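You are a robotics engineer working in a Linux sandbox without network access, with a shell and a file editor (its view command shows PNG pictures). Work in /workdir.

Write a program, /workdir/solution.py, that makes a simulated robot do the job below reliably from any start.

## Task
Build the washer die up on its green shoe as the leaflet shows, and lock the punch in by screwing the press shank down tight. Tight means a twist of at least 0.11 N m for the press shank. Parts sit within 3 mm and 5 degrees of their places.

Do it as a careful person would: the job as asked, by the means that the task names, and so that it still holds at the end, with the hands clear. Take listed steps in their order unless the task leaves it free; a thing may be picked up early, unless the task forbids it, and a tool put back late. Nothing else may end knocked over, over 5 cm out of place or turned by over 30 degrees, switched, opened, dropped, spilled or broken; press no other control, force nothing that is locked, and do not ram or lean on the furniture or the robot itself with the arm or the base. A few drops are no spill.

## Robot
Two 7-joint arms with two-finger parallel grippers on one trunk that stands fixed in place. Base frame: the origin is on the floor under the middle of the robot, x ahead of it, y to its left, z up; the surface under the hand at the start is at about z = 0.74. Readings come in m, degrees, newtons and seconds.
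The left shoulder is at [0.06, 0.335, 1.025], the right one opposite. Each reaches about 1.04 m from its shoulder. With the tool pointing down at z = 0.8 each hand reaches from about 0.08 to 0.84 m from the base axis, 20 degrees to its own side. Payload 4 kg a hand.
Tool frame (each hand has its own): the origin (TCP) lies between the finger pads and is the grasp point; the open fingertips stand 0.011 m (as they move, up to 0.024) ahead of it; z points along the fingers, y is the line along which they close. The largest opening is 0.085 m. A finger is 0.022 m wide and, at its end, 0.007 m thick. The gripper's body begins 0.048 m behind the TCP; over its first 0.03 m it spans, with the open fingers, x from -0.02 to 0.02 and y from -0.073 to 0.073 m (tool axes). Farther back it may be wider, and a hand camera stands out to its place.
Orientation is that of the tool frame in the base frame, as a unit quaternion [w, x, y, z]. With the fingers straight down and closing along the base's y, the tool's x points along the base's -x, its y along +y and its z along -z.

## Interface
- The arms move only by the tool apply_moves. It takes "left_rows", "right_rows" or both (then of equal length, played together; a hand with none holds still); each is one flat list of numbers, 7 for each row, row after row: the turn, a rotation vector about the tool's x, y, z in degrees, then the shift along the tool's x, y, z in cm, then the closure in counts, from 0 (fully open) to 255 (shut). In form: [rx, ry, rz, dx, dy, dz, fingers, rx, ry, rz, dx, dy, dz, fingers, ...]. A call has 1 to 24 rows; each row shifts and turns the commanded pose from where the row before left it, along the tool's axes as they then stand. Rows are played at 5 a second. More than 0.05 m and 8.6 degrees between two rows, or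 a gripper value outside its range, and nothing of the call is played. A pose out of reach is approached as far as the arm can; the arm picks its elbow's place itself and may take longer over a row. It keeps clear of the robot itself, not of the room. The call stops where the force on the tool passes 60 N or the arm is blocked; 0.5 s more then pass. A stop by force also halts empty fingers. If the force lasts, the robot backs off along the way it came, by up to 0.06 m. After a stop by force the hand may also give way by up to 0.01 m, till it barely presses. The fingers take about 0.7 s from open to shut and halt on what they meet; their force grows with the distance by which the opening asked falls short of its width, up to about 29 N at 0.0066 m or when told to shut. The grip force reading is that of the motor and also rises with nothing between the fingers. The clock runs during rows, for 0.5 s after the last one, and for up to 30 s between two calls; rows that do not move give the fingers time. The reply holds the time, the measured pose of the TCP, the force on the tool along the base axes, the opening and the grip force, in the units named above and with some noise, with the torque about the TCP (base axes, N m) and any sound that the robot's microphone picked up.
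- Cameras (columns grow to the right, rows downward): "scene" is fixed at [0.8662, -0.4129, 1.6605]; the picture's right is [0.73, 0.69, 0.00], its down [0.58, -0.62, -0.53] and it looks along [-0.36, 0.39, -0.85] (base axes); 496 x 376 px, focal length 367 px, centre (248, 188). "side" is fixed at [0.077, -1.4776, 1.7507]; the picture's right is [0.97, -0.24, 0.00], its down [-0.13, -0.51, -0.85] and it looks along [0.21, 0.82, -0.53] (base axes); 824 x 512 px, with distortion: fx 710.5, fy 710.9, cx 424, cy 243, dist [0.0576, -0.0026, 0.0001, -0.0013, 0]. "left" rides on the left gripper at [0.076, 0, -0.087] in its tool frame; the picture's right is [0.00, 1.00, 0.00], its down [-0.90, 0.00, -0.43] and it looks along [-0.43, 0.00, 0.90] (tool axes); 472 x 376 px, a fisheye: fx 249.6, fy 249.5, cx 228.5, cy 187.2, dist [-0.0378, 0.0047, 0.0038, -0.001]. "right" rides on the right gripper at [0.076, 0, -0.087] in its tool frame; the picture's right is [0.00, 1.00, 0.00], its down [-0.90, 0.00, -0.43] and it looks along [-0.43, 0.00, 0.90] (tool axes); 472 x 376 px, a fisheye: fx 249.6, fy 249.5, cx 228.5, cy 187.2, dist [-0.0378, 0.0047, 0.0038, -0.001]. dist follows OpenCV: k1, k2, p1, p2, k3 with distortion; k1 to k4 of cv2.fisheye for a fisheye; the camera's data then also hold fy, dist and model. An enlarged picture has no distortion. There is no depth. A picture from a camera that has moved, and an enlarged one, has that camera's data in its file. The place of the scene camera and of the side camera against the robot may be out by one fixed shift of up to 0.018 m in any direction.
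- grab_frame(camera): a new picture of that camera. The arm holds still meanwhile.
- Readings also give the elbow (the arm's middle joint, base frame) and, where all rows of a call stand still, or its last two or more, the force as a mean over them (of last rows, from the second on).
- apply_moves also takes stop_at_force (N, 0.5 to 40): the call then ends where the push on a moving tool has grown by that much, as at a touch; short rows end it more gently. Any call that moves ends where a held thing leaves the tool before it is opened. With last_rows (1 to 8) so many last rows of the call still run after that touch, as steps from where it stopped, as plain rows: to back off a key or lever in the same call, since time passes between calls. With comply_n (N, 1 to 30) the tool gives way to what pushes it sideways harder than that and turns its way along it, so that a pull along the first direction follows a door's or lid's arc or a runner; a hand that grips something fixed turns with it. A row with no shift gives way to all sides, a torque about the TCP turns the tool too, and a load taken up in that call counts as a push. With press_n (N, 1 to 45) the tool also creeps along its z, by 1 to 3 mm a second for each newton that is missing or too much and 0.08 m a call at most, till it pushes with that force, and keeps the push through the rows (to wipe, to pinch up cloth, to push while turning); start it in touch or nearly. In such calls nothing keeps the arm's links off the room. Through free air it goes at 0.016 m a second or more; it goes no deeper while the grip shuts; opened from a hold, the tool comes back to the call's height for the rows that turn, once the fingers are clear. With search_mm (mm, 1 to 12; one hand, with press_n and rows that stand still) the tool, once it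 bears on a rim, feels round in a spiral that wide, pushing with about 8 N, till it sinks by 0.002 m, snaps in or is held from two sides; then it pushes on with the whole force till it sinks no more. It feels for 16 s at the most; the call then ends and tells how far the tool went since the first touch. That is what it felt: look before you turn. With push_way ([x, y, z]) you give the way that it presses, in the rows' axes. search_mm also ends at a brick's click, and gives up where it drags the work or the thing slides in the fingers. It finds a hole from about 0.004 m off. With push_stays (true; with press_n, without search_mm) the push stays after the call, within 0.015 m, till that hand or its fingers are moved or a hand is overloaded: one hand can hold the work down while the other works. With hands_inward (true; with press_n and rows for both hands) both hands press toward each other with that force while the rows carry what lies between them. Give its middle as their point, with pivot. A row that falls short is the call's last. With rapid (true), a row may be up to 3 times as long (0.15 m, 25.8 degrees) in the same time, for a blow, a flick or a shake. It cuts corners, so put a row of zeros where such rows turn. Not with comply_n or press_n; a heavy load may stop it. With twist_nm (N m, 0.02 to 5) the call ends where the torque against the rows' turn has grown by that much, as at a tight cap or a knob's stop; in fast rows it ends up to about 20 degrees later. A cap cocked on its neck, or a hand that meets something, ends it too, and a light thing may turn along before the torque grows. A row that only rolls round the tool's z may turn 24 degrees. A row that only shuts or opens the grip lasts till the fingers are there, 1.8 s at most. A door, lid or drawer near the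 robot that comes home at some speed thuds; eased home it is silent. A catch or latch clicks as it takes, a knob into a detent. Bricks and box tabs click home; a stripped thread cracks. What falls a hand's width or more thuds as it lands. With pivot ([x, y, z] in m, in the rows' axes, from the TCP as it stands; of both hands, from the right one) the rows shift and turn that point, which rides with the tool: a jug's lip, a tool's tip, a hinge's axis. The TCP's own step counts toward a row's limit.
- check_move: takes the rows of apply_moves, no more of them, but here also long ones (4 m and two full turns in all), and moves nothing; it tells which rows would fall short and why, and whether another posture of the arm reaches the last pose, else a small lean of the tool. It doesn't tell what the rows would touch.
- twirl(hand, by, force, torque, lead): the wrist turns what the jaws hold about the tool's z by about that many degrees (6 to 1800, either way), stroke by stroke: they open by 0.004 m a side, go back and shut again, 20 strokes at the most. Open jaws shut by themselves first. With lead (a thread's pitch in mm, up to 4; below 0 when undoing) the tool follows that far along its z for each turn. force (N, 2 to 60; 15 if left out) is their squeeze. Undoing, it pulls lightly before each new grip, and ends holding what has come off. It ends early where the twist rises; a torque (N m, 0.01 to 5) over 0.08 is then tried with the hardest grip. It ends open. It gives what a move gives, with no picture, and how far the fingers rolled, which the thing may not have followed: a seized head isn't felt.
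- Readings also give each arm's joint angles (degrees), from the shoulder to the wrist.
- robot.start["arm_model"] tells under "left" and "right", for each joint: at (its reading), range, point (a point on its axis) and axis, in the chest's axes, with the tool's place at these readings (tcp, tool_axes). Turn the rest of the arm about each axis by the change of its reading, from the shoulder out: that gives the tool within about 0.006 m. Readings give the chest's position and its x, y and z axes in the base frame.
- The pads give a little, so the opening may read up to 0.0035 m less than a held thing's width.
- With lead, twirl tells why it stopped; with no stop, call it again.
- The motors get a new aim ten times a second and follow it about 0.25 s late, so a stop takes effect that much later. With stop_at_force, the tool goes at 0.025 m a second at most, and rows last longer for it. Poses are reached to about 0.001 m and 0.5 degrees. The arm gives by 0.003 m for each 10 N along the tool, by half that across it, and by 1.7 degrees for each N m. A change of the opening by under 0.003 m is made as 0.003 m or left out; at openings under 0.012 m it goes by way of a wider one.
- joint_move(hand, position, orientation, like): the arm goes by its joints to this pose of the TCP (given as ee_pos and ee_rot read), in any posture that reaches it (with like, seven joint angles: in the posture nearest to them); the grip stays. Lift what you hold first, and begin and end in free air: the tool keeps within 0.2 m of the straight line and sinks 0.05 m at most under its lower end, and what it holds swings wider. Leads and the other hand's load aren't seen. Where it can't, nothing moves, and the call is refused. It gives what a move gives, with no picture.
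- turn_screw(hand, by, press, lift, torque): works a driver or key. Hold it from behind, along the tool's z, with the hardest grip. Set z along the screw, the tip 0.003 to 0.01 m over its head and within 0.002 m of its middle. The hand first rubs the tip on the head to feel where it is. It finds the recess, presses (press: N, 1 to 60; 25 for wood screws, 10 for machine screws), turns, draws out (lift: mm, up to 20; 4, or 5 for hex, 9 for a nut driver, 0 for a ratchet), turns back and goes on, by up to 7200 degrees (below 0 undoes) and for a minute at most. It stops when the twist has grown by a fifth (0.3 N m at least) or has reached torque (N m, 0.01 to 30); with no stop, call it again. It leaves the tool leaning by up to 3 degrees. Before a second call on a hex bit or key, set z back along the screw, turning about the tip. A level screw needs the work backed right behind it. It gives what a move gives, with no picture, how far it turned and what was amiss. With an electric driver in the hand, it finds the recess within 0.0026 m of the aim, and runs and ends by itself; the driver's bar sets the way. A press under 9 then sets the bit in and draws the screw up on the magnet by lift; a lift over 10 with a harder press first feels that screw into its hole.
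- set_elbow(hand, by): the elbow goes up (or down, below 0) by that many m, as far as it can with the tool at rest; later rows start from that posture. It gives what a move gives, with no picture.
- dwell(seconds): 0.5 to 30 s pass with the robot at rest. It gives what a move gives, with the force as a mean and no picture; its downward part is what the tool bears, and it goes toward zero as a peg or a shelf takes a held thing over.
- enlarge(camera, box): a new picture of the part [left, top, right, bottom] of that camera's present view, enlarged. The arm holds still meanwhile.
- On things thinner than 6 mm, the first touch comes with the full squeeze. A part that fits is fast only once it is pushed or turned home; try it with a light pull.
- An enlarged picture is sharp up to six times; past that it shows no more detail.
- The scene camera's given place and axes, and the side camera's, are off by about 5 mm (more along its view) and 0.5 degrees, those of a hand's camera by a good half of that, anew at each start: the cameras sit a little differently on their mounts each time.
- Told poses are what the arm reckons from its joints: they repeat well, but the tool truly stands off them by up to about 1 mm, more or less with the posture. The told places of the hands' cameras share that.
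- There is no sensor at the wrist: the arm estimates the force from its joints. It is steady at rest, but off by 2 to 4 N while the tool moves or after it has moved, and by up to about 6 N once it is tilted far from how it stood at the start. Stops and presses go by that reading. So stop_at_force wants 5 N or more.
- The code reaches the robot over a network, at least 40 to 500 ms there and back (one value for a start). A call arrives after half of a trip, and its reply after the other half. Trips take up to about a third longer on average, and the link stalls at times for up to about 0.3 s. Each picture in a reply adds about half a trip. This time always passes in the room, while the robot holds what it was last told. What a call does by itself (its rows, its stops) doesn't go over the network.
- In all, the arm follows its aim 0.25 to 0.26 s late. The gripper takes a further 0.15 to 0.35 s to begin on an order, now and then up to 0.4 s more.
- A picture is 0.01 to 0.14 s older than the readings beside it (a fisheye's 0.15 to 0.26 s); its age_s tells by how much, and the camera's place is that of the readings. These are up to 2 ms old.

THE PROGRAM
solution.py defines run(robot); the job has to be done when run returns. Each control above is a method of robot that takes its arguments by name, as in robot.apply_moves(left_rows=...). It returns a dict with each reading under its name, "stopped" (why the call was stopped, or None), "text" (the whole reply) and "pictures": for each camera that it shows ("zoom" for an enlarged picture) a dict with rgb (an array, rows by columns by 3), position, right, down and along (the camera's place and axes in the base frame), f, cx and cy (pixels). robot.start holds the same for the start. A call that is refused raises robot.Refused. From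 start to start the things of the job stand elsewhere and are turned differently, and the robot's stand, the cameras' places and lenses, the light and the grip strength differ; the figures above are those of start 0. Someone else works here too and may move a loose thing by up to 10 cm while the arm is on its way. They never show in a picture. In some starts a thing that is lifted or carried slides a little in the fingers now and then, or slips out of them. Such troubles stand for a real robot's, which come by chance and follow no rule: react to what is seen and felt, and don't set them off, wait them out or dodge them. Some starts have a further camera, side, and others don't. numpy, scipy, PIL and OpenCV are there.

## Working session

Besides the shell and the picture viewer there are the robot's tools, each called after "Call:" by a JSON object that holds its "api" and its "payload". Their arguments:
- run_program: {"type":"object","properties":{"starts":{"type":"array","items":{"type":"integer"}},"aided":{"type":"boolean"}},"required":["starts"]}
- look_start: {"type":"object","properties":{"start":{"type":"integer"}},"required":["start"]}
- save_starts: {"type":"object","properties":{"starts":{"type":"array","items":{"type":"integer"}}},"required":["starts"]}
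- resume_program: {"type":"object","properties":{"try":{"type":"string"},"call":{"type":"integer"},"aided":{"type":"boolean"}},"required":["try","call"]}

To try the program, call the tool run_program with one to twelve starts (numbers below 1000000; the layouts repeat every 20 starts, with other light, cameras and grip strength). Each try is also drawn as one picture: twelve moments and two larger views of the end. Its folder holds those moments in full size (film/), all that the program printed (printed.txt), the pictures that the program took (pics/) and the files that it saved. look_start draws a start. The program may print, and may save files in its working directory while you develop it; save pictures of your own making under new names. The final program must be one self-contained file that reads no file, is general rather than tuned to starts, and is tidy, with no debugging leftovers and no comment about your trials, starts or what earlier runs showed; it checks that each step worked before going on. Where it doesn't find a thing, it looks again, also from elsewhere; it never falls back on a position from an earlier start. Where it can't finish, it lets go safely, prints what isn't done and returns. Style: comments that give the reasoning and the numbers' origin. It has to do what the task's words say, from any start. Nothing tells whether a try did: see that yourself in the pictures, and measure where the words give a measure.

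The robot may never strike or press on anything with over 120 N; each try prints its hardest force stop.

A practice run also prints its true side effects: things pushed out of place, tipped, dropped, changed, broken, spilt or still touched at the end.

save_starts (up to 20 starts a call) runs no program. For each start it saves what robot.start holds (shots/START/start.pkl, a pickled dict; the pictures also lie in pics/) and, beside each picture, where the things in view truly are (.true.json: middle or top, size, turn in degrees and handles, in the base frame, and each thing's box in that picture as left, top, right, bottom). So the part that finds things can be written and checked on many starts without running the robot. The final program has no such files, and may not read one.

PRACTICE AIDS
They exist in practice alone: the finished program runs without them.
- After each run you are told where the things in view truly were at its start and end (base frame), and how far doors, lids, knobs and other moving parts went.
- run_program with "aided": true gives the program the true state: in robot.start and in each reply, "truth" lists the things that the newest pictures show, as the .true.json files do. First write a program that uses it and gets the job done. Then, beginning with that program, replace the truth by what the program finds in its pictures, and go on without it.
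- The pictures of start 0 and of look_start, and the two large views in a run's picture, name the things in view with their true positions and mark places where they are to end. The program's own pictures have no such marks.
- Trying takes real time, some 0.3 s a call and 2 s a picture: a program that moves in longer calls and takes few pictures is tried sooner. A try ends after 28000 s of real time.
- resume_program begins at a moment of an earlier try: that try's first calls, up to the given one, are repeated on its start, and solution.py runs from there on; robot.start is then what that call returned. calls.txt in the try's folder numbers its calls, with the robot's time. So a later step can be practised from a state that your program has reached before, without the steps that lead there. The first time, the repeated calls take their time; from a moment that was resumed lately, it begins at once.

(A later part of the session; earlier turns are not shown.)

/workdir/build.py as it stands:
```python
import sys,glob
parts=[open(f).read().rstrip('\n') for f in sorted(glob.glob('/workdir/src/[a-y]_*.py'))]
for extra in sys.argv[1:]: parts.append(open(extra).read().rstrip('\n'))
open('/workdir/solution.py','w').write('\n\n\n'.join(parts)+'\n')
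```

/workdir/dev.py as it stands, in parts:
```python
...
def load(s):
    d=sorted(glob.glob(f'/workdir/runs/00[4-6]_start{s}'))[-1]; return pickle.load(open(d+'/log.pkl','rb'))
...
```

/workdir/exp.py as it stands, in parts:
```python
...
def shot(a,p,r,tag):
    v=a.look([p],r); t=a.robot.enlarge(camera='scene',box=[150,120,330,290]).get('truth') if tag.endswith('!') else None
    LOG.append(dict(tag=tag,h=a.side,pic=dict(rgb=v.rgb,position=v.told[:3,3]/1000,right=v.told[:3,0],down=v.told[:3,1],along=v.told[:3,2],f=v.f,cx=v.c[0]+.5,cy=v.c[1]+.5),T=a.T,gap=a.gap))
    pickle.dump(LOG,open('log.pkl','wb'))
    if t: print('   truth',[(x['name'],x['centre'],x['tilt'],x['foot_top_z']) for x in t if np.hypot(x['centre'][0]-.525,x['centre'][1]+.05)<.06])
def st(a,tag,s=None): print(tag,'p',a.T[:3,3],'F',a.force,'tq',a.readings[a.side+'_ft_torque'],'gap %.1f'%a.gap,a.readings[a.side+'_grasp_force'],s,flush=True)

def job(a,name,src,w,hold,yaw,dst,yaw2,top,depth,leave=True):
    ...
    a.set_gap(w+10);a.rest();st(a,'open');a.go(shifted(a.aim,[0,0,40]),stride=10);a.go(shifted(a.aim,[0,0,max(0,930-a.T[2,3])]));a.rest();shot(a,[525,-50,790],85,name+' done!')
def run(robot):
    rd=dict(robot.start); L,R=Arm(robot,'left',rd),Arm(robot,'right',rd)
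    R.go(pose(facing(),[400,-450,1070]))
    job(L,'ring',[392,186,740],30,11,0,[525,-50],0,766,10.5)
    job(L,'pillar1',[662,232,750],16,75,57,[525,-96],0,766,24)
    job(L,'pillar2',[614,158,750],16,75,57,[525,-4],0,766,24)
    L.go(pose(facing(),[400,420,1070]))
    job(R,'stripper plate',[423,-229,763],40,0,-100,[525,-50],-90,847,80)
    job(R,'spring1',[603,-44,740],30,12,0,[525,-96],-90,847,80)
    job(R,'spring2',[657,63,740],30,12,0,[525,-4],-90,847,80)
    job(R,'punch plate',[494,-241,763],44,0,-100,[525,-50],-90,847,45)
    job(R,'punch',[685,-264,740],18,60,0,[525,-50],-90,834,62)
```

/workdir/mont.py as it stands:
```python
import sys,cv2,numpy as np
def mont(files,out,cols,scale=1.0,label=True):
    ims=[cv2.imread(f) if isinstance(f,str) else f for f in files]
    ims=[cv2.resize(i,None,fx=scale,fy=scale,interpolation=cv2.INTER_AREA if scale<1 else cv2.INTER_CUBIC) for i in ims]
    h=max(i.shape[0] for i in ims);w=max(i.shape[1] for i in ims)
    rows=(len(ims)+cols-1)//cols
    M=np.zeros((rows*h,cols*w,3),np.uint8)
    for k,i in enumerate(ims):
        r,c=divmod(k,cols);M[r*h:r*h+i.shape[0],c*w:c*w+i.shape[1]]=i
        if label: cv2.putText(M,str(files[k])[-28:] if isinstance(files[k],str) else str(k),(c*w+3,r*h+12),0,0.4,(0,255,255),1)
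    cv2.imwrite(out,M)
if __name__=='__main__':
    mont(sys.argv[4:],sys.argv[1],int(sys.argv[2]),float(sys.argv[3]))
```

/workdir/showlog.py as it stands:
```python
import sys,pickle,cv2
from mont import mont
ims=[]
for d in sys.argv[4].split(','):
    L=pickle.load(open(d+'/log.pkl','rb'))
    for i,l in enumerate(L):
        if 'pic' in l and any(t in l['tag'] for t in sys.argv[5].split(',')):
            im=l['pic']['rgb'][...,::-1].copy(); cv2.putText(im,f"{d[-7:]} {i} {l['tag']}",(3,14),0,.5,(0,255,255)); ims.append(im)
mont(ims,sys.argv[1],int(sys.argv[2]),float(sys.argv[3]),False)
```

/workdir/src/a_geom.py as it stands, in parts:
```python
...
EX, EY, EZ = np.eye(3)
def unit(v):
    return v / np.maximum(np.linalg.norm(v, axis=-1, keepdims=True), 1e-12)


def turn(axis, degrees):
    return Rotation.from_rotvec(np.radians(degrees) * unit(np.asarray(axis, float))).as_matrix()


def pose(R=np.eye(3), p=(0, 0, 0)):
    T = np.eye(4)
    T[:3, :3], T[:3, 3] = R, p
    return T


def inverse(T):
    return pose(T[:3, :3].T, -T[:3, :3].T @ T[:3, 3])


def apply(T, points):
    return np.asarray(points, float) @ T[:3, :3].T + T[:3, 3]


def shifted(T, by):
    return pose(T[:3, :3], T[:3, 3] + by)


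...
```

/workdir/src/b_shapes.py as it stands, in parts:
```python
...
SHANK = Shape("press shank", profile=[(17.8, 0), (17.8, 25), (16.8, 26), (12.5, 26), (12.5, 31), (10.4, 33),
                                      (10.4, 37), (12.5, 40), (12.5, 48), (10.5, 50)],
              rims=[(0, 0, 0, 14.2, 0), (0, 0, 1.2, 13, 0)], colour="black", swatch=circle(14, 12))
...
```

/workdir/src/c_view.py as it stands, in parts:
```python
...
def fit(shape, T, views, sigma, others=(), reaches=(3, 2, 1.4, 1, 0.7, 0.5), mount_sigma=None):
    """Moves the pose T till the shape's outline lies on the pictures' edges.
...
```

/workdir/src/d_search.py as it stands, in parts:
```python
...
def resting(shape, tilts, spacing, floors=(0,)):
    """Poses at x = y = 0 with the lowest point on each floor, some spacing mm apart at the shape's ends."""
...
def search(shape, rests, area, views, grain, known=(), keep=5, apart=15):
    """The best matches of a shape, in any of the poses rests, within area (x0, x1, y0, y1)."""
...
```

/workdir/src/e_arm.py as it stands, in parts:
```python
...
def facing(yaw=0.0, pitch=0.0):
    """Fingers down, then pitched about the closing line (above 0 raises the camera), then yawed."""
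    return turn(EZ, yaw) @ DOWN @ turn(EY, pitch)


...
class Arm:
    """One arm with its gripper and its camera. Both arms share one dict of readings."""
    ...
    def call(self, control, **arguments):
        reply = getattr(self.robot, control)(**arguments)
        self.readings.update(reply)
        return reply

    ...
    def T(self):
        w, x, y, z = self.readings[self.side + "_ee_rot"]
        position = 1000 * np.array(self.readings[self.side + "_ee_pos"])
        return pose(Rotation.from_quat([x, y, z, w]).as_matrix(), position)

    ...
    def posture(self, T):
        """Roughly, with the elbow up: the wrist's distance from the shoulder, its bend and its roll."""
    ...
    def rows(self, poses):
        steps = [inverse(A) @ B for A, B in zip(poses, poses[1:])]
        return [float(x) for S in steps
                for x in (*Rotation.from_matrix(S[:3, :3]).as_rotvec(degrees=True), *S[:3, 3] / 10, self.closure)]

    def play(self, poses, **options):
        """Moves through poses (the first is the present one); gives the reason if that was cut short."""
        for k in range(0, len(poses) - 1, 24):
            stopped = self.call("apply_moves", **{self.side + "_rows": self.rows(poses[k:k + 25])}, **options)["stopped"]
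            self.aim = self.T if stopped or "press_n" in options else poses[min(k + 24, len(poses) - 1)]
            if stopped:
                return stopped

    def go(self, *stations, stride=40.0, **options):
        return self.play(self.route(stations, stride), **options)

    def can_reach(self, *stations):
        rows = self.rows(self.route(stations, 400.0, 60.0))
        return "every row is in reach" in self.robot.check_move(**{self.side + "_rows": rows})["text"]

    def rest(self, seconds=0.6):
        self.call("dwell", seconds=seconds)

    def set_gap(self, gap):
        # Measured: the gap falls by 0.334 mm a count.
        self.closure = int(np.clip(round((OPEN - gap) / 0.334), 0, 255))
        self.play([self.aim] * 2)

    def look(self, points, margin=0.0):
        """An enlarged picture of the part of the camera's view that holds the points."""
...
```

View /workdir/v/a.png

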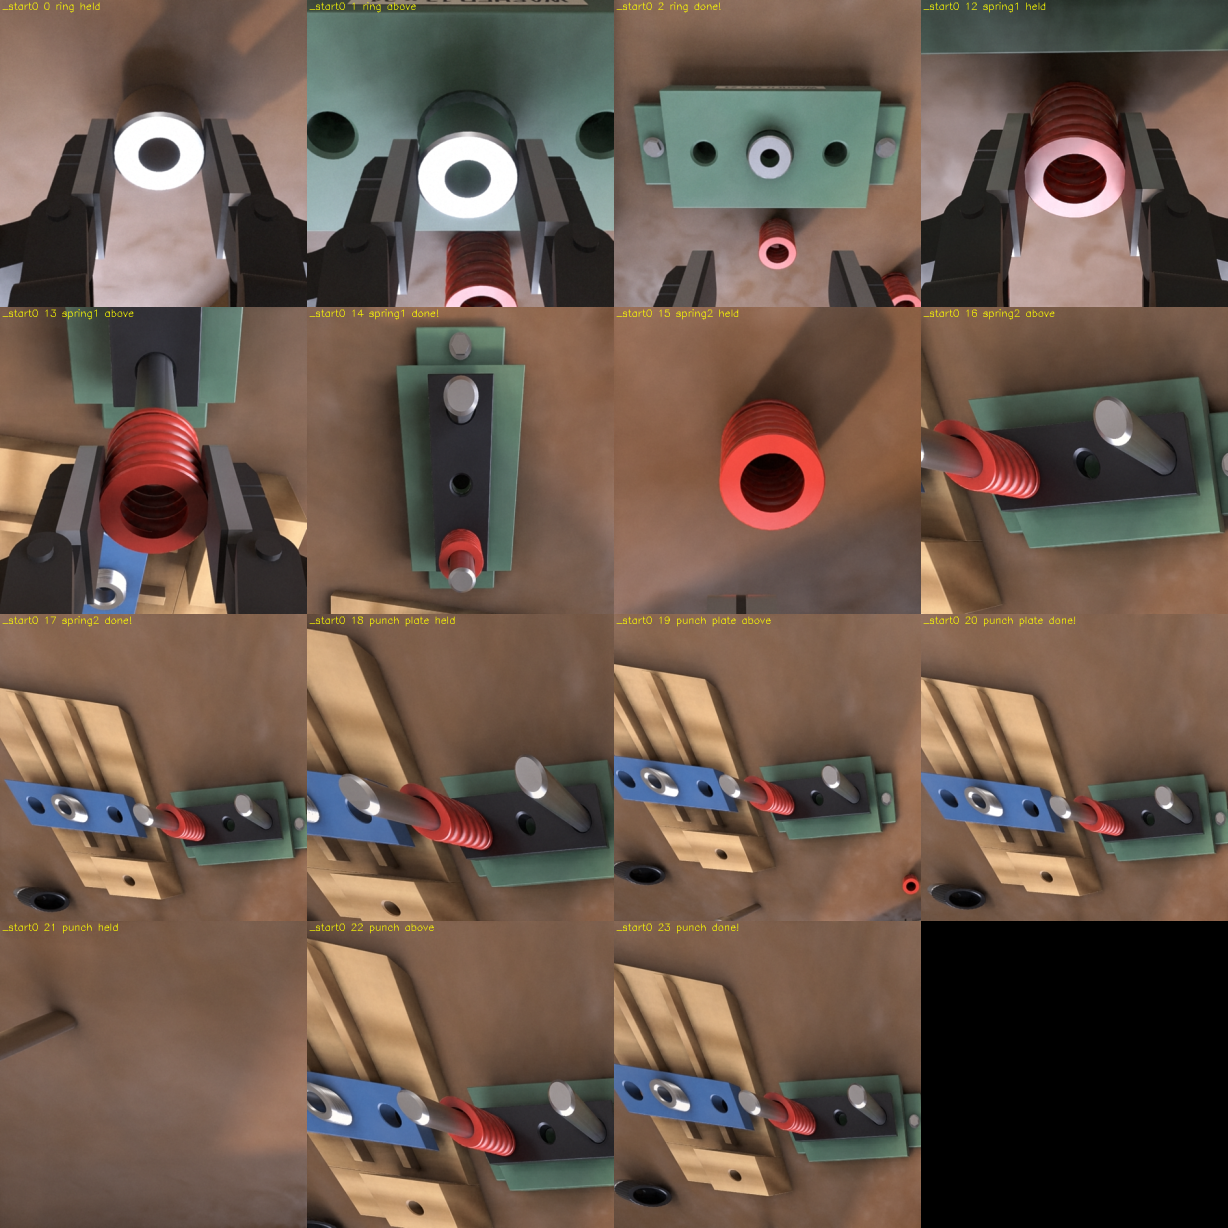

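```bash
cd /workdir; sed -n 95,118p runs/010_start0/calls.txt | cut -c1-170
python3 - <<'E'
s=open('/workdir/src/e_arm.py').read()
a=s.index("    def play(");b=s.index("    def go(")
s=s[:a]+'''    def play(self, poses, **options):
        """Moves through poses (the first is the present one); gives the reason if that was cut short."""
        for k in range(0, len(poses) - 1, 24):
            leg = poses[k:k + 25]
            reply = self.call("apply_moves", **{self.side + "_rows": self.rows(leg)}, **options)
            miss = inverse(leg[-1]) @ self.T
            short = np.linalg.norm(miss[:3, 3]) > 5 or Rotation.from_matrix(miss[:3, :3]).magnitude() > np.radians(3)
            self.aim = self.T if reply["stopped"] or short or "press_n" in options else leg[-1]
            if reply["stopped"] or short:
                print(reply['text'][:300])
                return reply["stopped"] or "the arm fell short"

'''+s[b:]
open('/workdir/src/e_arm.py','w').write(s)
E
```

```text
95 158.9 s dwell
96 159.2 s enlarge
97 164.8 s apply_moves
98 170.2 s apply_moves
99 171.5 s apply_moves
100 172.8 s dwell
101 174.3 s apply_moves
102 175.6 s apply_moves
103 177.0 s dwell
104 177.2 s enlarge
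105 177.6 s enlarge
106 179.0 s apply_moves
107 182.6 s apply_moves
108 184.3 s apply_moves
109 185.6 s dwell
110 187.2 s apply_moves
111 188.5 s dwell
112 188.7 s enlarge
113 191.0 s apply_moves
114 192.0 s apply_moves
115 193.1 s apply_moves
116 194.4 s dwell
117 194.6 s enlarge
118 200.3 s apply_moves
```

```bash
cd /workdir; python3 - <<'E'
s=open('/workdir/exp.py').read()
s=s[:s.index('def run(robot)')]+'''
def run(robot):
    st0=pickle.load(open('/workdir/shots/0/start.pkl','rb'))
    rd=dict(st0); now=dict(robot.start); robot.start=st0
    L,R=Arm(robot,'left',rd),Arm(robot,'right',rd)
    L.rest();L.aim=L.T;R.aim=R.T
    R.go(pose(facing(),[400,-450,1070]))
    job(L,'spring2',[657,63,740],30,12,0,[525,-4],90,847,80)
    L.go(pose(facing(),[400,420,1070]))
    job(R,'punch plate',[494,-241,763],44,0,-100,[525,-50],-90,847,45)
    job(R,'punch',[685,-264,740],18,60,0,[525,-50],-90,841,64)
    V=[]
    for dy in (-70,70):
        R.go(pose(facing(),[590,-416+dy,930]));R.rest();V.append(R.look([[595,-416,758]],50))
    hs=search(SHANK,resting(SHANK,[103],3),(585,605,-426,-406),V,2,apart=0)
    f=max((fit(SHANK,h.T,V,[5,5,5,8,8,8]) for h in hs),key=lambda t:t.score);print(f.T,f.score)
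    a=f.axis; flat=unit(a*[1,1,0]); P=apply(f.T,[0,0,16])
    # wrist leans to the spigot; camera high
    yaw=np.degrees(np.arctan2(flat[1],flat[0]))
    for pitch,yw in ((58,yaw),(-45,yaw+180)):
        Rm=facing(yw,pitch); G=pose(Rm,P-10*Rm[:,2]); print(Rm[:,2],flat,R.posture(G),R.can_reach(shifted(G,-60*Rm[:,2]),G))
    Rm=facing(yaw+180,-45); G=pose(Rm,P-10*Rm[:,2])
    R.set_gap(60);R.go(shifted(G,[0,0,120]),shifted(G,-60*Rm[:,2]));R.go(G,stride=8);R.rest();st(R,'down');R.set_gap(0);st(R,'grip');shot(R,P,45,'shank held')
    grasp=inverse(R.T)@f.T
    R.go(shifted(G,[0,0,80]),stride=10)
    Q=np.array([600,-400,740.])
    best=min((pose(turn(EZ,y),Q)@inverse(grasp) for y in range(0,360,10)),key=lambda T:-T[0,2]);print(best,R.posture(best))
    R.go(shifted(best,[0,0,80]));R.go(shifted(best,[0,0,8]),stride=10);s=R.go(shifted(best,[0,0,-4]),stride=1,stop_at_force=6);st(R,'set',s);print(R.T@grasp)
    R.set_gap(60);R.rest();R.go(shifted(R.aim,-50*best[:3,2]),stride=8);R.go(pose(facing(),[600,-400,930]));R.rest()
    V=[R.look([Q],50)];f=fit(SHANK,pose(p=Q),V,[5,5,.5,.1,.1,.1]);print(f.T[:3,3],f.score,robot.enlarge(camera='right',box=[100,0,360,260])['truth'])
    job(R,'shank',f.T[:3,3],36,8,0,[525,-50],0,851,25,False)
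    shot(R,[525,-50,840],60,'shank on!')
'''
open('/workdir/exp.py','w').write(s)
E
python3 build.py exp.py
```

```text
(no output)
```

Call:
{"api": "resume_program", "payload": {"try": "runs/010_start0", "call": 105, "aided": true}}

```text
start 0: the program ran to its end; ended at 405 s after 117 calls; force stops 0; side effects: die shank is still touched; picture: runs/011_start0/film.png
truly, at the start (base frame, m): guide pillar middle [0.662, 0.232, 0.801], turned -123.0 degrees; die spring middle [0.603, -0.044, 0.756], turned 11.0 degrees; guide pillar middle [0.614, 0.158, 0.801], turned -123.0 degrees; die spring middle [0.657, 0.063, 0.756], turned -88.0 degrees; die ring middle [0.392, 0.186, 0.75], turned 41.0 degrees; stripper plate middle [0.423, -0.229, 0.768], turned -100.0 degrees; punch plate middle [0.494, -0.241, 0.774], turned -100.0 degrees; piercing punch middle [0.685, -0.264, 0.774], turned -111.0 degrees; press shank middle [0.595, -0.416, 0.758], turned -109.0 degrees; plate holder middle [0.494, -0.241, 0.762], turned -100.0 degrees; pillar holder middle [0.583, 0.231, 0.76], turned -123.0 degrees
truly, at the end (base frame, m): guide pillar middle [0.525, -0.096, 0.796], turned -180.0 degrees; die spring middle [0.525, -0.096, 0.803], turned -76.0 degrees; guide pillar middle [0.525, -0.004, 0.796], turned 180.0 degrees; die spring middle [0.526, -0.004, 0.803], turned 2.0 degrees; die ring middle [0.525, -0.05, 0.767], turned 41.0 degrees; stripper plate middle [0.525, -0.05, 0.782], turned -90.0 degrees; punch plate middle [0.525, -0.05, 0.83], turned -90.0 degrees; piercing punch middle [0.525, -0.05, 0.818], turned 160.0 degrees; press shank middle [0.525, -0.05, 0.862], turned -175.0 degrees; plate holder middle [0.494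, -0.241, 0.762], turned -100.0 degrees; pillar holder middle [0.583, 0.231, 0.76], turned -123.0 degrees; washer die leaflet middle [0.841, 0.123, 0.873], turned -85.0 degrees
, 0.03, 0.02], 'yaw': 41.0, 'tilt': 0, 'foot_top_z': [0.757, 0.777]}, {'name': 'stripper plate', 'centre': [0.525, -0.05, 0.782], 'size': [0.128, 0.04, 0.01], 'yaw': -90.0, 'tilt': 0, 'foot_top_z': [0.777, 0.787]}, {'name': 'punch plate', 'centre': [0.526, -0.051, 0.83], 'size': [0.132, 0.044, 0.022], 'yaw': -90.0, 'tilt': 0, 'foot_top_z': [0.819, 0.841]}, {'name': 'piercing punch', 'centre': [0.525, -0.051, 0.818], 'size': [0.018, 0.018, 0.069], 'yaw': 162.0, 'tilt': 0, 'foot_top_z': [0.783, 0.852]}, {'name': 'press shank', 'centre': [0.603, -0.401, 0.765], 'size': [0.036, 0.036, 0.05], 'yaw': -175.0, 'tilt': 0, 'foot_top_z': [0.74, 0.79]}, {'name': 'plate holder', 'centre': [0.494, -0.241, 0.762], 'size': [0.148, 0.208, 0.044], 'yaw': -100.0, 'tilt': 0, 'foot_top_z': [0.74, 0.784]}, {'name': 'pillar holder', 'centre': [0.583, 0.231, 0.76], 'size': [0.132, 0.184, 0.04], 'yaw': -123.0, 'tilt': 0, 'foot_top_z': [0.74, 0.78]}]
== shank
down p [ 601.9 -399.3  771.4] F [-0.3  0.4  0.1] tq [-0.19, -0.14, 0.11] gap 51.6 0.0 None
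grip p [ 601.4 -399.3  771.7] F [-0.1 -0.1 -0.2] tq [-0.17, -0.12, 0.13] gap 35.1 29.2 None
lift p [ 601.6 -399.3  806.3] F [ 0.1  0.1 -3.8] tq [0.01, -0.12, -0.13] gap 35.1 28.6 None
carried p [524.5 -49.9 908.6] F [ 0.5 -0.4 -2.7] tq [0.07, -0.04, 0.0] gap 35.1 28.4 None
above p [524.2 -49.1 889.2] F [-0.1 -0.6 -1.8] tq [-0.04, -0.19, 0.04] gap 35.1 28.9 None
time_s: 404.0
left_ee_pos: [0.4002, 0.4206, 1.0688]
left_ee_rot: [-0.001, 0.003, 1.0, -0.002]
left_contact_force: [0.9, 0.3, -1.0]
left_ft_torque: [-0.13, 0.11, -0.01]
left_finger_gap: 0.0405
left_grasp_force: 0.1
left_joint angles: [-73.0, 34.2, -95.6, 94.2, 33.8, 89.7, 156.3]
left_elbow: [0.1161, 
  foot 838.3 p [523.7 -49.8 869. ] F [1.1 0.3 1.5] tq [0.04, 0.07, 0.2] gap 35.1 28.5 stopped in row 17 (right hand): the force on the tool changed by as much as was asked; the commanded pose now lies on the row's line, as far along as the tool got
   truth [('guide pillar', [0.525, -0.096, 0.796], 0, [0.745, 0.847]), ('die spring', [0.525, -0.096, 0.803], 0, [0.787, 0.819]), ('guide pillar', [0.525, -0.004, 0.796], 0, [0.745, 0.847]), ('die spring', [0.526, -0.004, 0.803], 0, [0.787, 0.819]), ('die ring', [0.525, -0.05, 0.767], 0, [0.757, 0.777]), ('stripper plate', [0.525, -0.05, 0.782], 0, [0.777, 0.787]), ('punch plate', [0.525, -0.05, 0.83], 0, [0.819, 0.841]), ('piercing punch', [0.525, -0.05, 0.818], 0, [0.783, 0.852]), ('press shank', [0.525, -0.05, 0.862], 0, [0.837, 0.887])]
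```

```bash
cd /workdir; grep -v -E '^(down|carried|above|open|   truth|left_|time_s)' runs/011_start0/printed.txt | cut -c1-220; python3 showlog.py v/a.png 4 0.65 runs/011_start0 shank,punch; tail -3 runs/011_start0/calls.txt
```

```text
== spring2
grip p [656.6  63.1 775.5] F [ 1.1  0.2 -0.8] tq [0.14, 0.2, 0.13] gap 29.7 28.8 None
lift p [656.8  63.2 810.7] F [-0.8  0.3 -0.6] tq [-0.04, -0.14, -0.25] gap 29.7 28.6 None
  foot 786.8 p [525.5  -4.1 822.2] F [0.8 0.6 2.3] tq [-0.13, 0.31, 0.0] gap 29.7 28.0 stopped in row 24 (left hand): the force on the tool changed by as much as was asked; the commanded pose now lies on the row's line, 
== punch plate
grip p [ 494.1 -242.3  785. ] F [0.8 0.5 2.1] tq [-0.08, -0.05, 0.18] gap 44.1 28.9 None
lift p [ 494.2 -242.7  819.9] F [ 0.2 -1.4 -6.6] tq [0.15, -0.08, -0.09] gap 44.1 28.7 None
  foot 819.2 p [526.4 -51.2 840.9] F [-0.3 -0.4 -0.4] tq [0.22, -0.04, 0.22] gap 44.1 28.7 stopped in row 24 (right hand): the force on the tool changed by as much as was asked; the commanded pose now lies on the row's l
== punch
grip p [ 684.6 -263.9  823.4] F [0.4 0.1 1. ] tq [0.01, 0.06, 0.12] gap 18.0 28.6 None
lift p [ 685.2 -263.9  845.3] F [ 0.6 -0.5 -0.3] tq [-0.09, -0.07, -0.06] gap 0.0 22.8 stopped in row 5 (right hand): the held thing left the tool; the commanded pose is now the measured one
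grip p [ 685.1 -263.7  824. ] F [ 0.5 -0.4  1.7] tq [0.1, 0.04, 0.09] gap 18.0 28.8 None
lift p [ 685.  -263.7  859. ] F [ 0.5 -0.7 -1.8] tq [-0.01, -0.04, -0.09] gap 18.0 29.1 None
  foot 782.8 p [525.4 -49.7 866.9] F [-0.6  1.1  2.8] tq [-0.1, -0.16, 0.15] gap 18.0 28.9 stopped in row 22 (right hand): the force on the tool changed by as much as was asked; the commanded pose now lies on the row's l
[[   0.1    0.9   -0.3  601. ]
 [   0.2   -0.3   -0.9 -392.3]
 [  -1.    -0.    -0.2  765.2]
 [   0.     0.     0.     1. ]] 0.6229599694882698
[ 0.3  0.8 -0.5] [-0.3 -0.9 -0. ] (np.float64(566.713885396639), np.float64(56.77660731254262), np.float64(-128.22709867100227)) True
[ 0.2  0.7 -0.7] [-0.3 -0.9 -0. ] (np.float64(548.2504148025596), np.float64(47.53766353199974), np.float64(67.29471681500792)) True
grip p [ 593.1 -413.4  767.4] F [ 0.8 -2.5 -0.2] tq [0.35, -0.19, 0.26] gap 35.1 29.1 None
[[   0.5    0.     0.8  592.8]
 [   0.    -1.     0.  -400.9]
 [   0.8   -0.    -0.5  761.4]
 [   0.     0.     0.     1. ]] (np.float64(297.57966906419597), np.float64(68.61225001161942), np.float64(136.3493962688241))
set p [ 591.9 -400.6  762.3] F [-2.4 -1.4  1.7] tq [0.13, 0.11, 0.33] gap 35.1 29.0 stopped in row 12 (right hand): the force on the tool changed by as much as was asked; the commanded pose now lies on the row's line, as
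[[   1.     0.     0.   599.1]
 [  -0.     1.    -0.  -399.6]
 [  -0.     0.     1.   740.9]
 [   0.     0.     0.     1. ]]
[ 601.7 -399.8  739.8] 0.345114586307162 [{'name': 'guide pillar', 'centre': [0.525, -0.096, 0.796], 'size': [0.016, 0.016, 0.102], 'yaw': -180.0, 'tilt': 0, 'foot_top_z': [0.745, 0.847]}, {'name': 'die spring', 'centre'
== shank
grip p [ 601.4 -399.3  771.7] F [-0.1 -0.1 -0.2] tq [-0.17, -0.12, 0.13] gap 35.1 29.2 None
lift p [ 601.6 -399.3  806.3] F [ 0.1  0.1 -3.8] tq [0.01, -0.12, -0.13] gap 35.1 28.6 None
  foot 838.3 p [523.7 -49.8 869. ] F [1.1 0.3 1.5] tq [0.04, 0.07, 0.2] gap 35.1 28.5 stopped in row 17 (right hand): the force on the tool changed by as much as was asked; the commanded pose now lies on the row's line, 
220 404.0 s apply_moves
221 404.2 s enlarge
222 404.6 s enlarge
```

View /workdir/v/a.png

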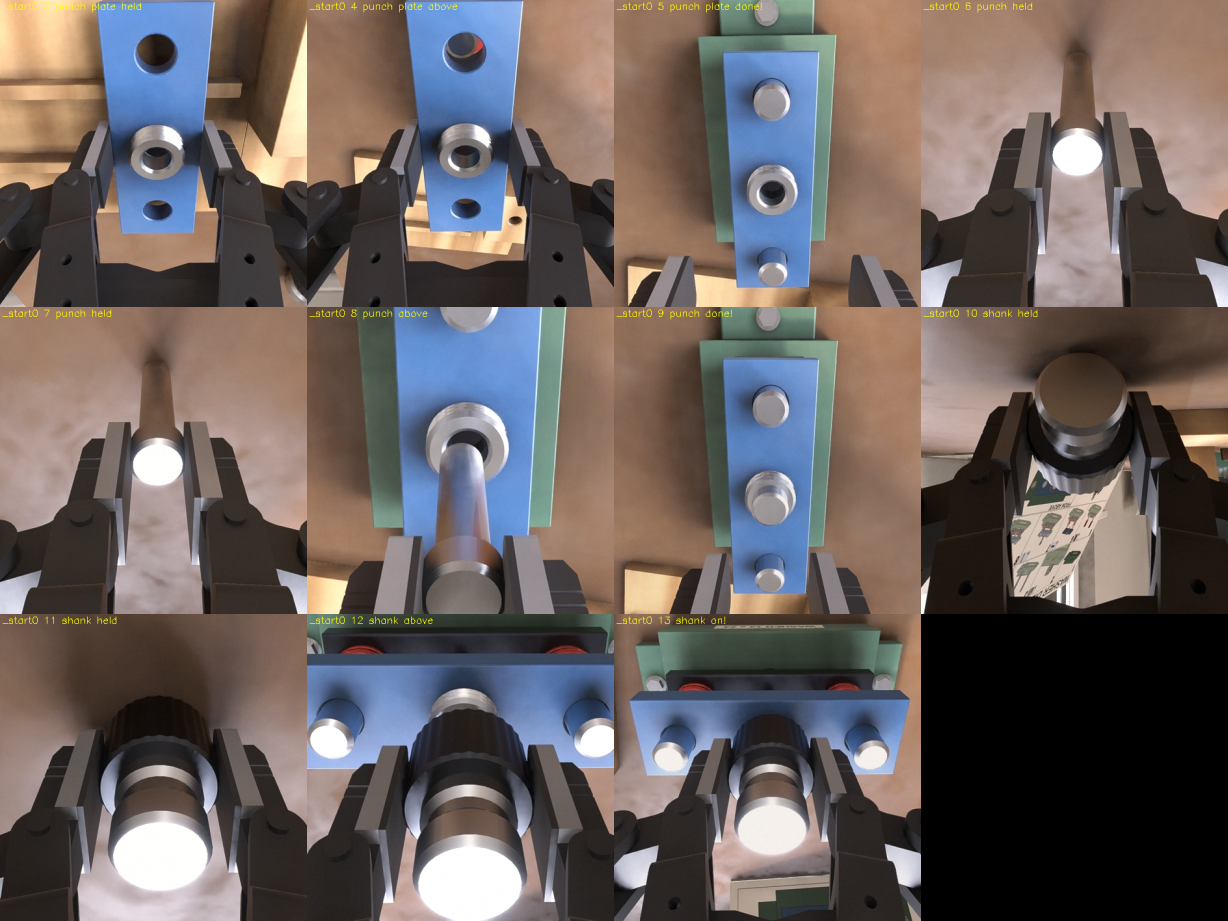

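```bash
cd /workdir; cp exp.py exp_phys2.py; python3 - <<'E'
s=open('/workdir/exp.py').read()
s=s[:s.index('def run(robot)')]+'''
def run(robot):
    st0=pickle.load(open('/workdir/shots/0/start.pkl','rb'))
    rd=dict(st0); now=dict(robot.start); robot.start=st0
    L,R=Arm(robot,'left',rd),Arm(robot,'right',rd)
    L.rest();L.aim=L.T;R.aim=R.T;R.closure=255
    for k in range(7):
        r=R.call('twirl',hand='right',by=360,force=20,torque=0.2,lead=1.5)
        print([l for l in r['text'].split('\\n') if not l.startswith(('left','chest'))],{k:v for k,v in r.items() if not k.startswith(('left','right','chest','text','truth'))})
        t=robot.enlarge(camera='scene',box=[150,120,330,290])['truth'];print([(x['centre'],x['yaw'],x['tilt'],x['foot_top_z']) for x in t if 'shank' in x['name'] or 'punch' in x['name']])
    shot(R,[525,-50,840],60,'shank on')
    R.aim=R.T;R.set_gap(55);R.go(shifted(R.aim,[0,0,100]))
'''
open('/workdir/exp.py','w').write(s)
E
python3 build.py exp.py
```

```text
(no output)
```

Call:
{"api": "resume_program", "payload": {"try": "runs/011_start0", "call": 222, "aided": true}}

```text
start 0: the program ran to its end; ended at 449 s after 18 calls; force stops 0; side effects: none; picture: runs/012_start0/film.png
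truly, at the start (base frame, m): guide pillar middle [0.662, 0.232, 0.801], turned -123.0 degrees; die spring middle [0.603, -0.044, 0.756], turned 11.0 degrees; guide pillar middle [0.614, 0.158, 0.801], turned -123.0 degrees; die spring middle [0.657, 0.063, 0.756], turned -88.0 degrees; die ring middle [0.392, 0.186, 0.75], turned 41.0 degrees; stripper plate middle [0.423, -0.229, 0.768], turned -100.0 degrees; punch plate middle [0.494, -0.241, 0.774], turned -100.0 degrees; piercing punch middle [0.685, -0.264, 0.774], turned -111.0 degrees; press shank middle [0.595, -0.416, 0.758], turned -109.0 degrees; plate holder middle [0.494, -0.241, 0.762], turned -100.0 degrees; pillar holder middle [0.583, 0.231, 0.76], turned -123.0 degrees
truly, at the end (base frame, m): guide pillar middle [0.525, -0.096, 0.796], turned 180.0 degrees; die spring middle [0.524, -0.096, 0.803], turned -75.0 degrees; guide pillar middle [0.525, -0.004, 0.796], turned 180.0 degrees; die spring middle [0.524, -0.004, 0.803], turned 2.0 degrees; stripper plate middle [0.525, -0.05, 0.782], turned -90.0 degrees; punch plate middle [0.525, -0.05, 0.83], turned -90.0 degrees; piercing punch middle [0.685, -0.264, 0.774], turned -108.0 degrees; press shank middle [0.743, -0.023, 0.765], turned -148.0 degrees; plate holder middle [0.494, -0.241, 0.762], turned -100.0 degrees; pillar holder middle [0.583, 0.231, 0.76], turned -123.0 degrees; washer die leaflet middle [0.845, 0.124, 0.873], turned -84.0 degrees
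shut, and hold nothing', 'time_s': 436.8, 'fingers rolled': 0.0, 'strokes': 0, 'pictures': {}}
[([0.525, -0.05, 0.83], -90.0, 0, [0.819, 0.841]), ([0.685, -0.264, 0.774], -108.0, 0, [0.74, 0.809]), ([0.743, -0.023, 0.765], -148.0, 180, [0.74, 0.79])]
['time_s: 439.4', 'right_ee_pos: [0.5252, -0.0507, 0.8755]', 'right_ee_rot: [-0.001, -0.09, 0.996, 0.002]', 'right_contact_force: [0.3, 0.1, 1.0]', 'right_mean force: [0.28, 0.12, 1.0]', 'right_ft_torque: [-0.08, -0.08, 0.15]', 'right_finger_gap: 0.0', 'right_grasp_force: 23.4', 'right_joint angles: [56.6, 47.1, 48.5, 81.5, 143.3, -67.9, 7.0]', 'right_elbow: [0.2381, -0.0739, 1.308]', 'fingers rolled: 0.0', 'strokes: 0', 'stopped: the jaws are shut, and hold nothing'] {'stopped': 'the jaws are shut, and hold nothing', 'time_s': 439.4, 'fingers rolled': 0.0, 'strokes': 0, 'pictures': {}}
[([0.525, -0.05, 0.83], -90.0, 0, [0.819, 0.841]), ([0.685, -0.264, 0.774], -108.0, 0, [0.74, 0.809]), ([0.743, -0.023, 0.765], -148.0, 180, [0.74, 0.79])]
['time_s: 442.0', 'right_ee_pos: [0.5252, -0.0507, 0.8754]', 'right_ee_rot: [-0.001, -0.09, 0.996, 0.002]', 'right_contact_force: [0.2, 0.1, 1.0]', 'right_mean force: [0.28, 0.11, 1.0]', 'right_ft_torque: [-0.1, -0.08, 0.15]', 'right_finger_gap: 0.0', 'right_grasp_force: 23.7', 'right_joint angles: [56.6, 47.1, 48.5, 81.5, 143.3, -67.9, 7.0]', 'right_elbow: [0.2381, -0.0739, 1.308]', 'fingers rolled: 0.0', 'strokes: 0', 'stopped: the jaws are shut, and hold nothing'] {'stopped': 'the jaws are shut, and hold nothing', 'time_s': 442.0, 'fingers rolled': 0.0, 'strokes': 0, 'pictures': {}}
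[([0.525, -0.05, 0.83], -90.0, 0, [0.819, 0.841]), ([0.685, -0.264, 0.774], -108.0, 0, [0.74, 0.809]), ([0.743, -0.023, 0.765], -148.0, 180, [0.74, 0.79])]
['time_s: 444.6', 'right_ee_pos: [0.5252, -0.0507, 0.8755]', 'right_ee_rot: [-0.001, -0.09, 0.996, 0.002]', 'right_contact_force: [0.2, 0.1, 1.0]', 'right_mean force: [0.26, 0.09, 1.01]', 'right_ft_torque: [-0.1, -0.08, 0.15]', 'right_finger_gap: 0.0', 'right_grasp_force: 23.5', 'right_joint angles: [56.6, 47.1, 48.5, 81.5, 143.3, -67.9, 7.0]', 'right_elbow: [0.2381, -0.0739, 1.308]', 'fingers rolled: 0.0', 'strokes: 0', 'stopped: the jaws are shut, and hold nothing'] {'stopped': 'the jaws are shut, and hold nothing', 'time_s': 444.6, 'fingers rolled': 0.0, 'strokes': 0, 'pictures': {}}
[([0.525, -0.05, 0.83], -90.0, 0, [0.819, 0.841]), ([0.685, -0.264, 0.774], -108.0, 0, [0.74, 0.809]), ([0.743, -0.023, 0.765], -148.0, 180, [0.74, 0.79])]
```

```bash
cd /workdir; cat runs/012_start0/printed.txt | cut -c1-900 | head -9
```

```text
['time_s: 429.0', 'right_ee_pos: [0.5252, -0.0507, 0.8755]', 'right_ee_rot: [-0.001, -0.09, 0.996, 0.002]', 'right_contact_force: [0.3, 0.1, 1.0]', 'right_mean force: [0.24, 0.07, 1.02]', 'right_ft_torque: [-0.09, -0.08, 0.15]', 'right_finger_gap: 0.0', 'right_grasp_force: 23.3', 'right_joint angles: [56.6, 47.1, 48.5, 81.5, 143.3, -67.9, 7.0]', 'right_elbow: [0.2381, -0.0739, 1.308]', 'fingers rolled: 170.0', 'strokes: 2', 'stopped: the grip shut on nothing'] {'stopped': 'the grip shut on nothing', 'time_s': 429.0, 'fingers rolled': 170.0, 'strokes': 2, 'pictures': {}}
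[([0.525, -0.05, 0.83], -90.0, 0, [0.819, 0.841]), ([0.685, -0.264, 0.774], -108.0, 0, [0.74, 0.809]), ([0.743, -0.023, 0.765], -148.0, 180, [0.74, 0.79])]
['time_s: 431.6', 'right_ee_pos: [0.5252, -0.0507, 0.8755]', 'right_ee_rot: [-0.001, -0.09, 0.996, 0.002]', 'right_contact_force: [0.3, 0.1, 1.0]', 'right_mean force: [0.23, 0.1, 1.0]', 'right_ft_torque: [-0.1, -0.07, 0.16]', 'right_finger_gap: 0.0', 'right_grasp_force: 23.9', 'right_joint angles: [56.6, 47.1, 48.5, 81.5, 143.3, -67.9, 7.0]', 'right_elbow: [0.2381, -0.0739, 1.308]', 'fingers rolled: 0.0', 'strokes: 0', 'stopped: the jaws are shut, and hold nothing'] {'stopped': 'the jaws are shut, and hold nothing', 'time_s': 431.6, 'fingers rolled': 0.0, 'strokes': 0, 'pictures': {}}
[([0.525, -0.05, 0.83], -90.0, 0, [0.819, 0.841]), ([0.685, -0.264, 0.774], -108.0, 0, [0.74, 0.809]), ([0.743, -0.023, 0.765], -148.0, 180, [0.74, 0.79])]
['time_s: 434.2', 'right_ee_pos: [0.5252, -0.0507, 0.8755]', 'right_ee_rot: [-0.001, -0.09, 0.996, 0.002]', 'right_contact_force: [0.3, 0.1, 1.0]', 'right_mean force: [0.24, 0.1, 1.0]', 'right_ft_torque: [-0.09, -0.07, 0.15]', 'right_finger_gap: 0.0', 'right_grasp_force: 23.4', 'right_joint angles: [56.6, 47.1, 48.5, 81.5, 143.3, -67.9, 7.0]', 'right_elbow: [0.2381, -0.0739, 1.308]', 'fingers rolled: 0.0', 'strokes: 0', 'stopped: the jaws are shut, and hold nothing'] {'stopped': 'the jaws are shut, and hold nothing', 'time_s': 434.2, 'fingers rolled': 0.0, 'strokes': 0, 'pictures': {}}
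[([0.525, -0.05, 0.83], -90.0, 0, [0.819, 0.841]), ([0.685, -0.264, 0.774], -108.0, 0, [0.74, 0.809]), ([0.743, -0.023, 0.765], -148.0, 180, [0.74, 0.79])]
['time_s: 436.8', 'right_ee_pos: [0.5252, -0.0507, 0.8755]', 'right_ee_rot: [-0.001, -0.09, 0.996, 0.002]', 'right_contact_force: [0.3, 0.1, 1.0]', 'right_mean force: [0.26, 0.11, 1.02]', 'right_ft_torque: [-0.1, -0.07, 0.14]', 'right_finger_gap: 0.0', 'right_grasp_force: 23.1', 'right_joint angles: [56.6, 47.1, 48.5, 81.5, 143.3, -67.9, 7.0]', 'right_elbow: [0.2381, -0.0739, 1.308]', 'fingers rolled: 0.0', 'strokes: 0', 'stopped: the jaws are shut, and hold nothing'] {'stopped': 'the jaws are shut, and hold nothing', 'time_s': 436.8, 'fingers rolled': 0.0, 'strokes': 0, 'pictures': {}}
[([0.525, -0.05, 0.83], -90.0, 0, [0.819, 0.841]), ([0.685, -0.264, 0.774], -108.0, 0, [0.74, 0.809]), ([0.743, -0.023, 0.765], -148.0, 180, [0.74, 0.79])]
['time_s: 439.4', 'right_ee_pos: [0.5252, -0.0507, 0.8755]', 'right_ee_rot: [-0.001, -0.09, 0.996, 0.002]', 'right_contact_force: [0.3, 0.1, 1.0]', 'right_mean force: [0.28, 0.12, 1.0]', 'right_ft_torque: [-0.08, -0.08, 0.15]', 'right_finger_gap: 0.0', 'right_grasp_force: 23.4', 'right_joint angles: [56.6, 47.1, 48.5, 81.5, 143.3, -67.9, 7.0]', 'right_elbow: [0.2381, -0.0739, 1.308]', 'fingers rolled: 0.0', 'strokes: 0', 'stopped: the jaws are shut, and hold nothing'] {'stopped': 'the jaws are shut, and hold nothing', 'time_s': 439.4, 'fingers rolled': 0.0, 'strokes': 0, 'pictures': {}}
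```

View /workdir/runs/012_start0/film.png

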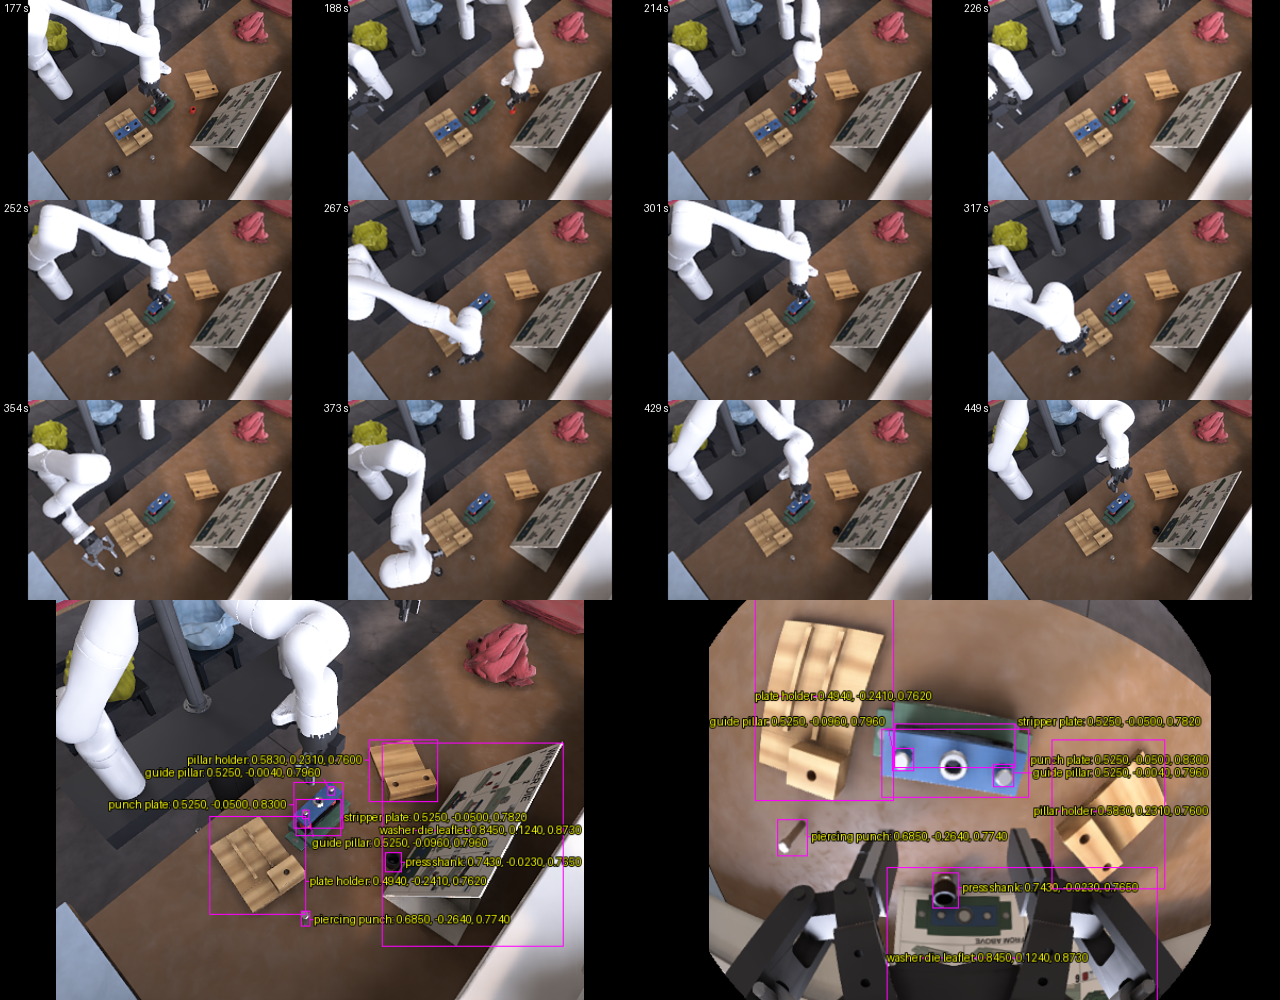

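```bash
cd /workdir; tail -24 runs/012_start0/calls.txt; diff <(head -222 runs/012_start0/calls.txt) runs/011_start0/calls.txt | head -10; ls runs/012_start0/film
```

```text
217 398.6 s apply_moves
218 399.9 s dwell
219 400.1 s enlarge
220 403.7 s apply_moves
221 403.9 s enlarge
222 404.3 s enlarge
223 405.7 s dwell
224 429.0 s twirl
225 429.2 s enlarge
226 431.6 s twirl
227 431.8 s enlarge
228 434.2 s twirl
229 434.4 s enlarge
230 436.8 s twirl
231 437.0 s enlarge
232 439.4 s twirl
233 439.6 s enlarge
234 442.0 s twirl
235 442.2 s enlarge
236 444.6 s twirl
237 444.8 s enlarge
238 445.1 s enlarge
239 447.0 s apply_moves
240 448.5 s apply_moves
157,222c157,222
< 157 273.6 s apply_moves
< 158 275.0 s apply_moves
< 159 276.3 s apply_moves
< 160 277.6 s dwell
< 161 279.2 s apply_moves
< 162 280.5 s dwell
< 163 280.7 s enlarge
< 164 283.8 s apply_moves
< 165 287.5 s apply_moves
00_177s.png
01_188s.png
02_214s.png
03_226s.png
04_252s.png
05_267s.png
06_301s.png
07_317s.png
08_354s.png
09_373s.png
10_429s.png
11_449s.png
```

```bash
cd /workdir; sed -i "/print(reply\['text'\]\[:300\])/d" src/e_arm.py; python3 - <<'E'
s=open('/workdir/exp_phys2.py').read()
a=s.index('def run(robot)');b=s.index("    R.go(pose(facing(),[400,-450,1070]))",a)
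s=s[:b].replace(s[a:b],'''def run(robot):
    rd=dict(robot.start); L,R=Arm(robot,'left',rd),Arm(robot,'right',rd)
    R.go(pose(facing(),[400,-450,1070]))
    job(L,'ring',[392,186,740],30,11,0,[525,-50],0,766,10.5)
    job(L,'pillar1',[662,232,750],16,75,57,[525,-96],0,766,24)
    job(L,'pillar2',[614,158,750],16,75,57,[525,-4],0,766,24)
    L.go(pose(facing(),[400,420,1070]))
    job(R,'stripper plate',[423,-229,763],40,0,-100,[525,-50],-90,847,80)
    job(R,'spring1',[603,-44,740],30,12,0,[525,-96],-90,847,80)
''')+s[b:]
s=s.replace("job(R,'shank',f.T[:3,3],36,8,0,[525,-50],0,851,25,False)","job(R,'shank',f.T[:3,3],36,14,0,[525,-50],-270,851,25,False)")
s+='''
    def tr():
        t=robot.enlarge(camera='scene',box=[150,120,330,290])['truth'];print([(x['centre'],x['yaw'],x['tilt'],x['foot_top_z']) for x in t if 'shank' in x['name'] or 'punch' in x['name']])
    print(R.joints)
'''
open('/workdir/exp.py','w').write(s)
E
python3 build.py exp.py
```

```text
(no output)
```

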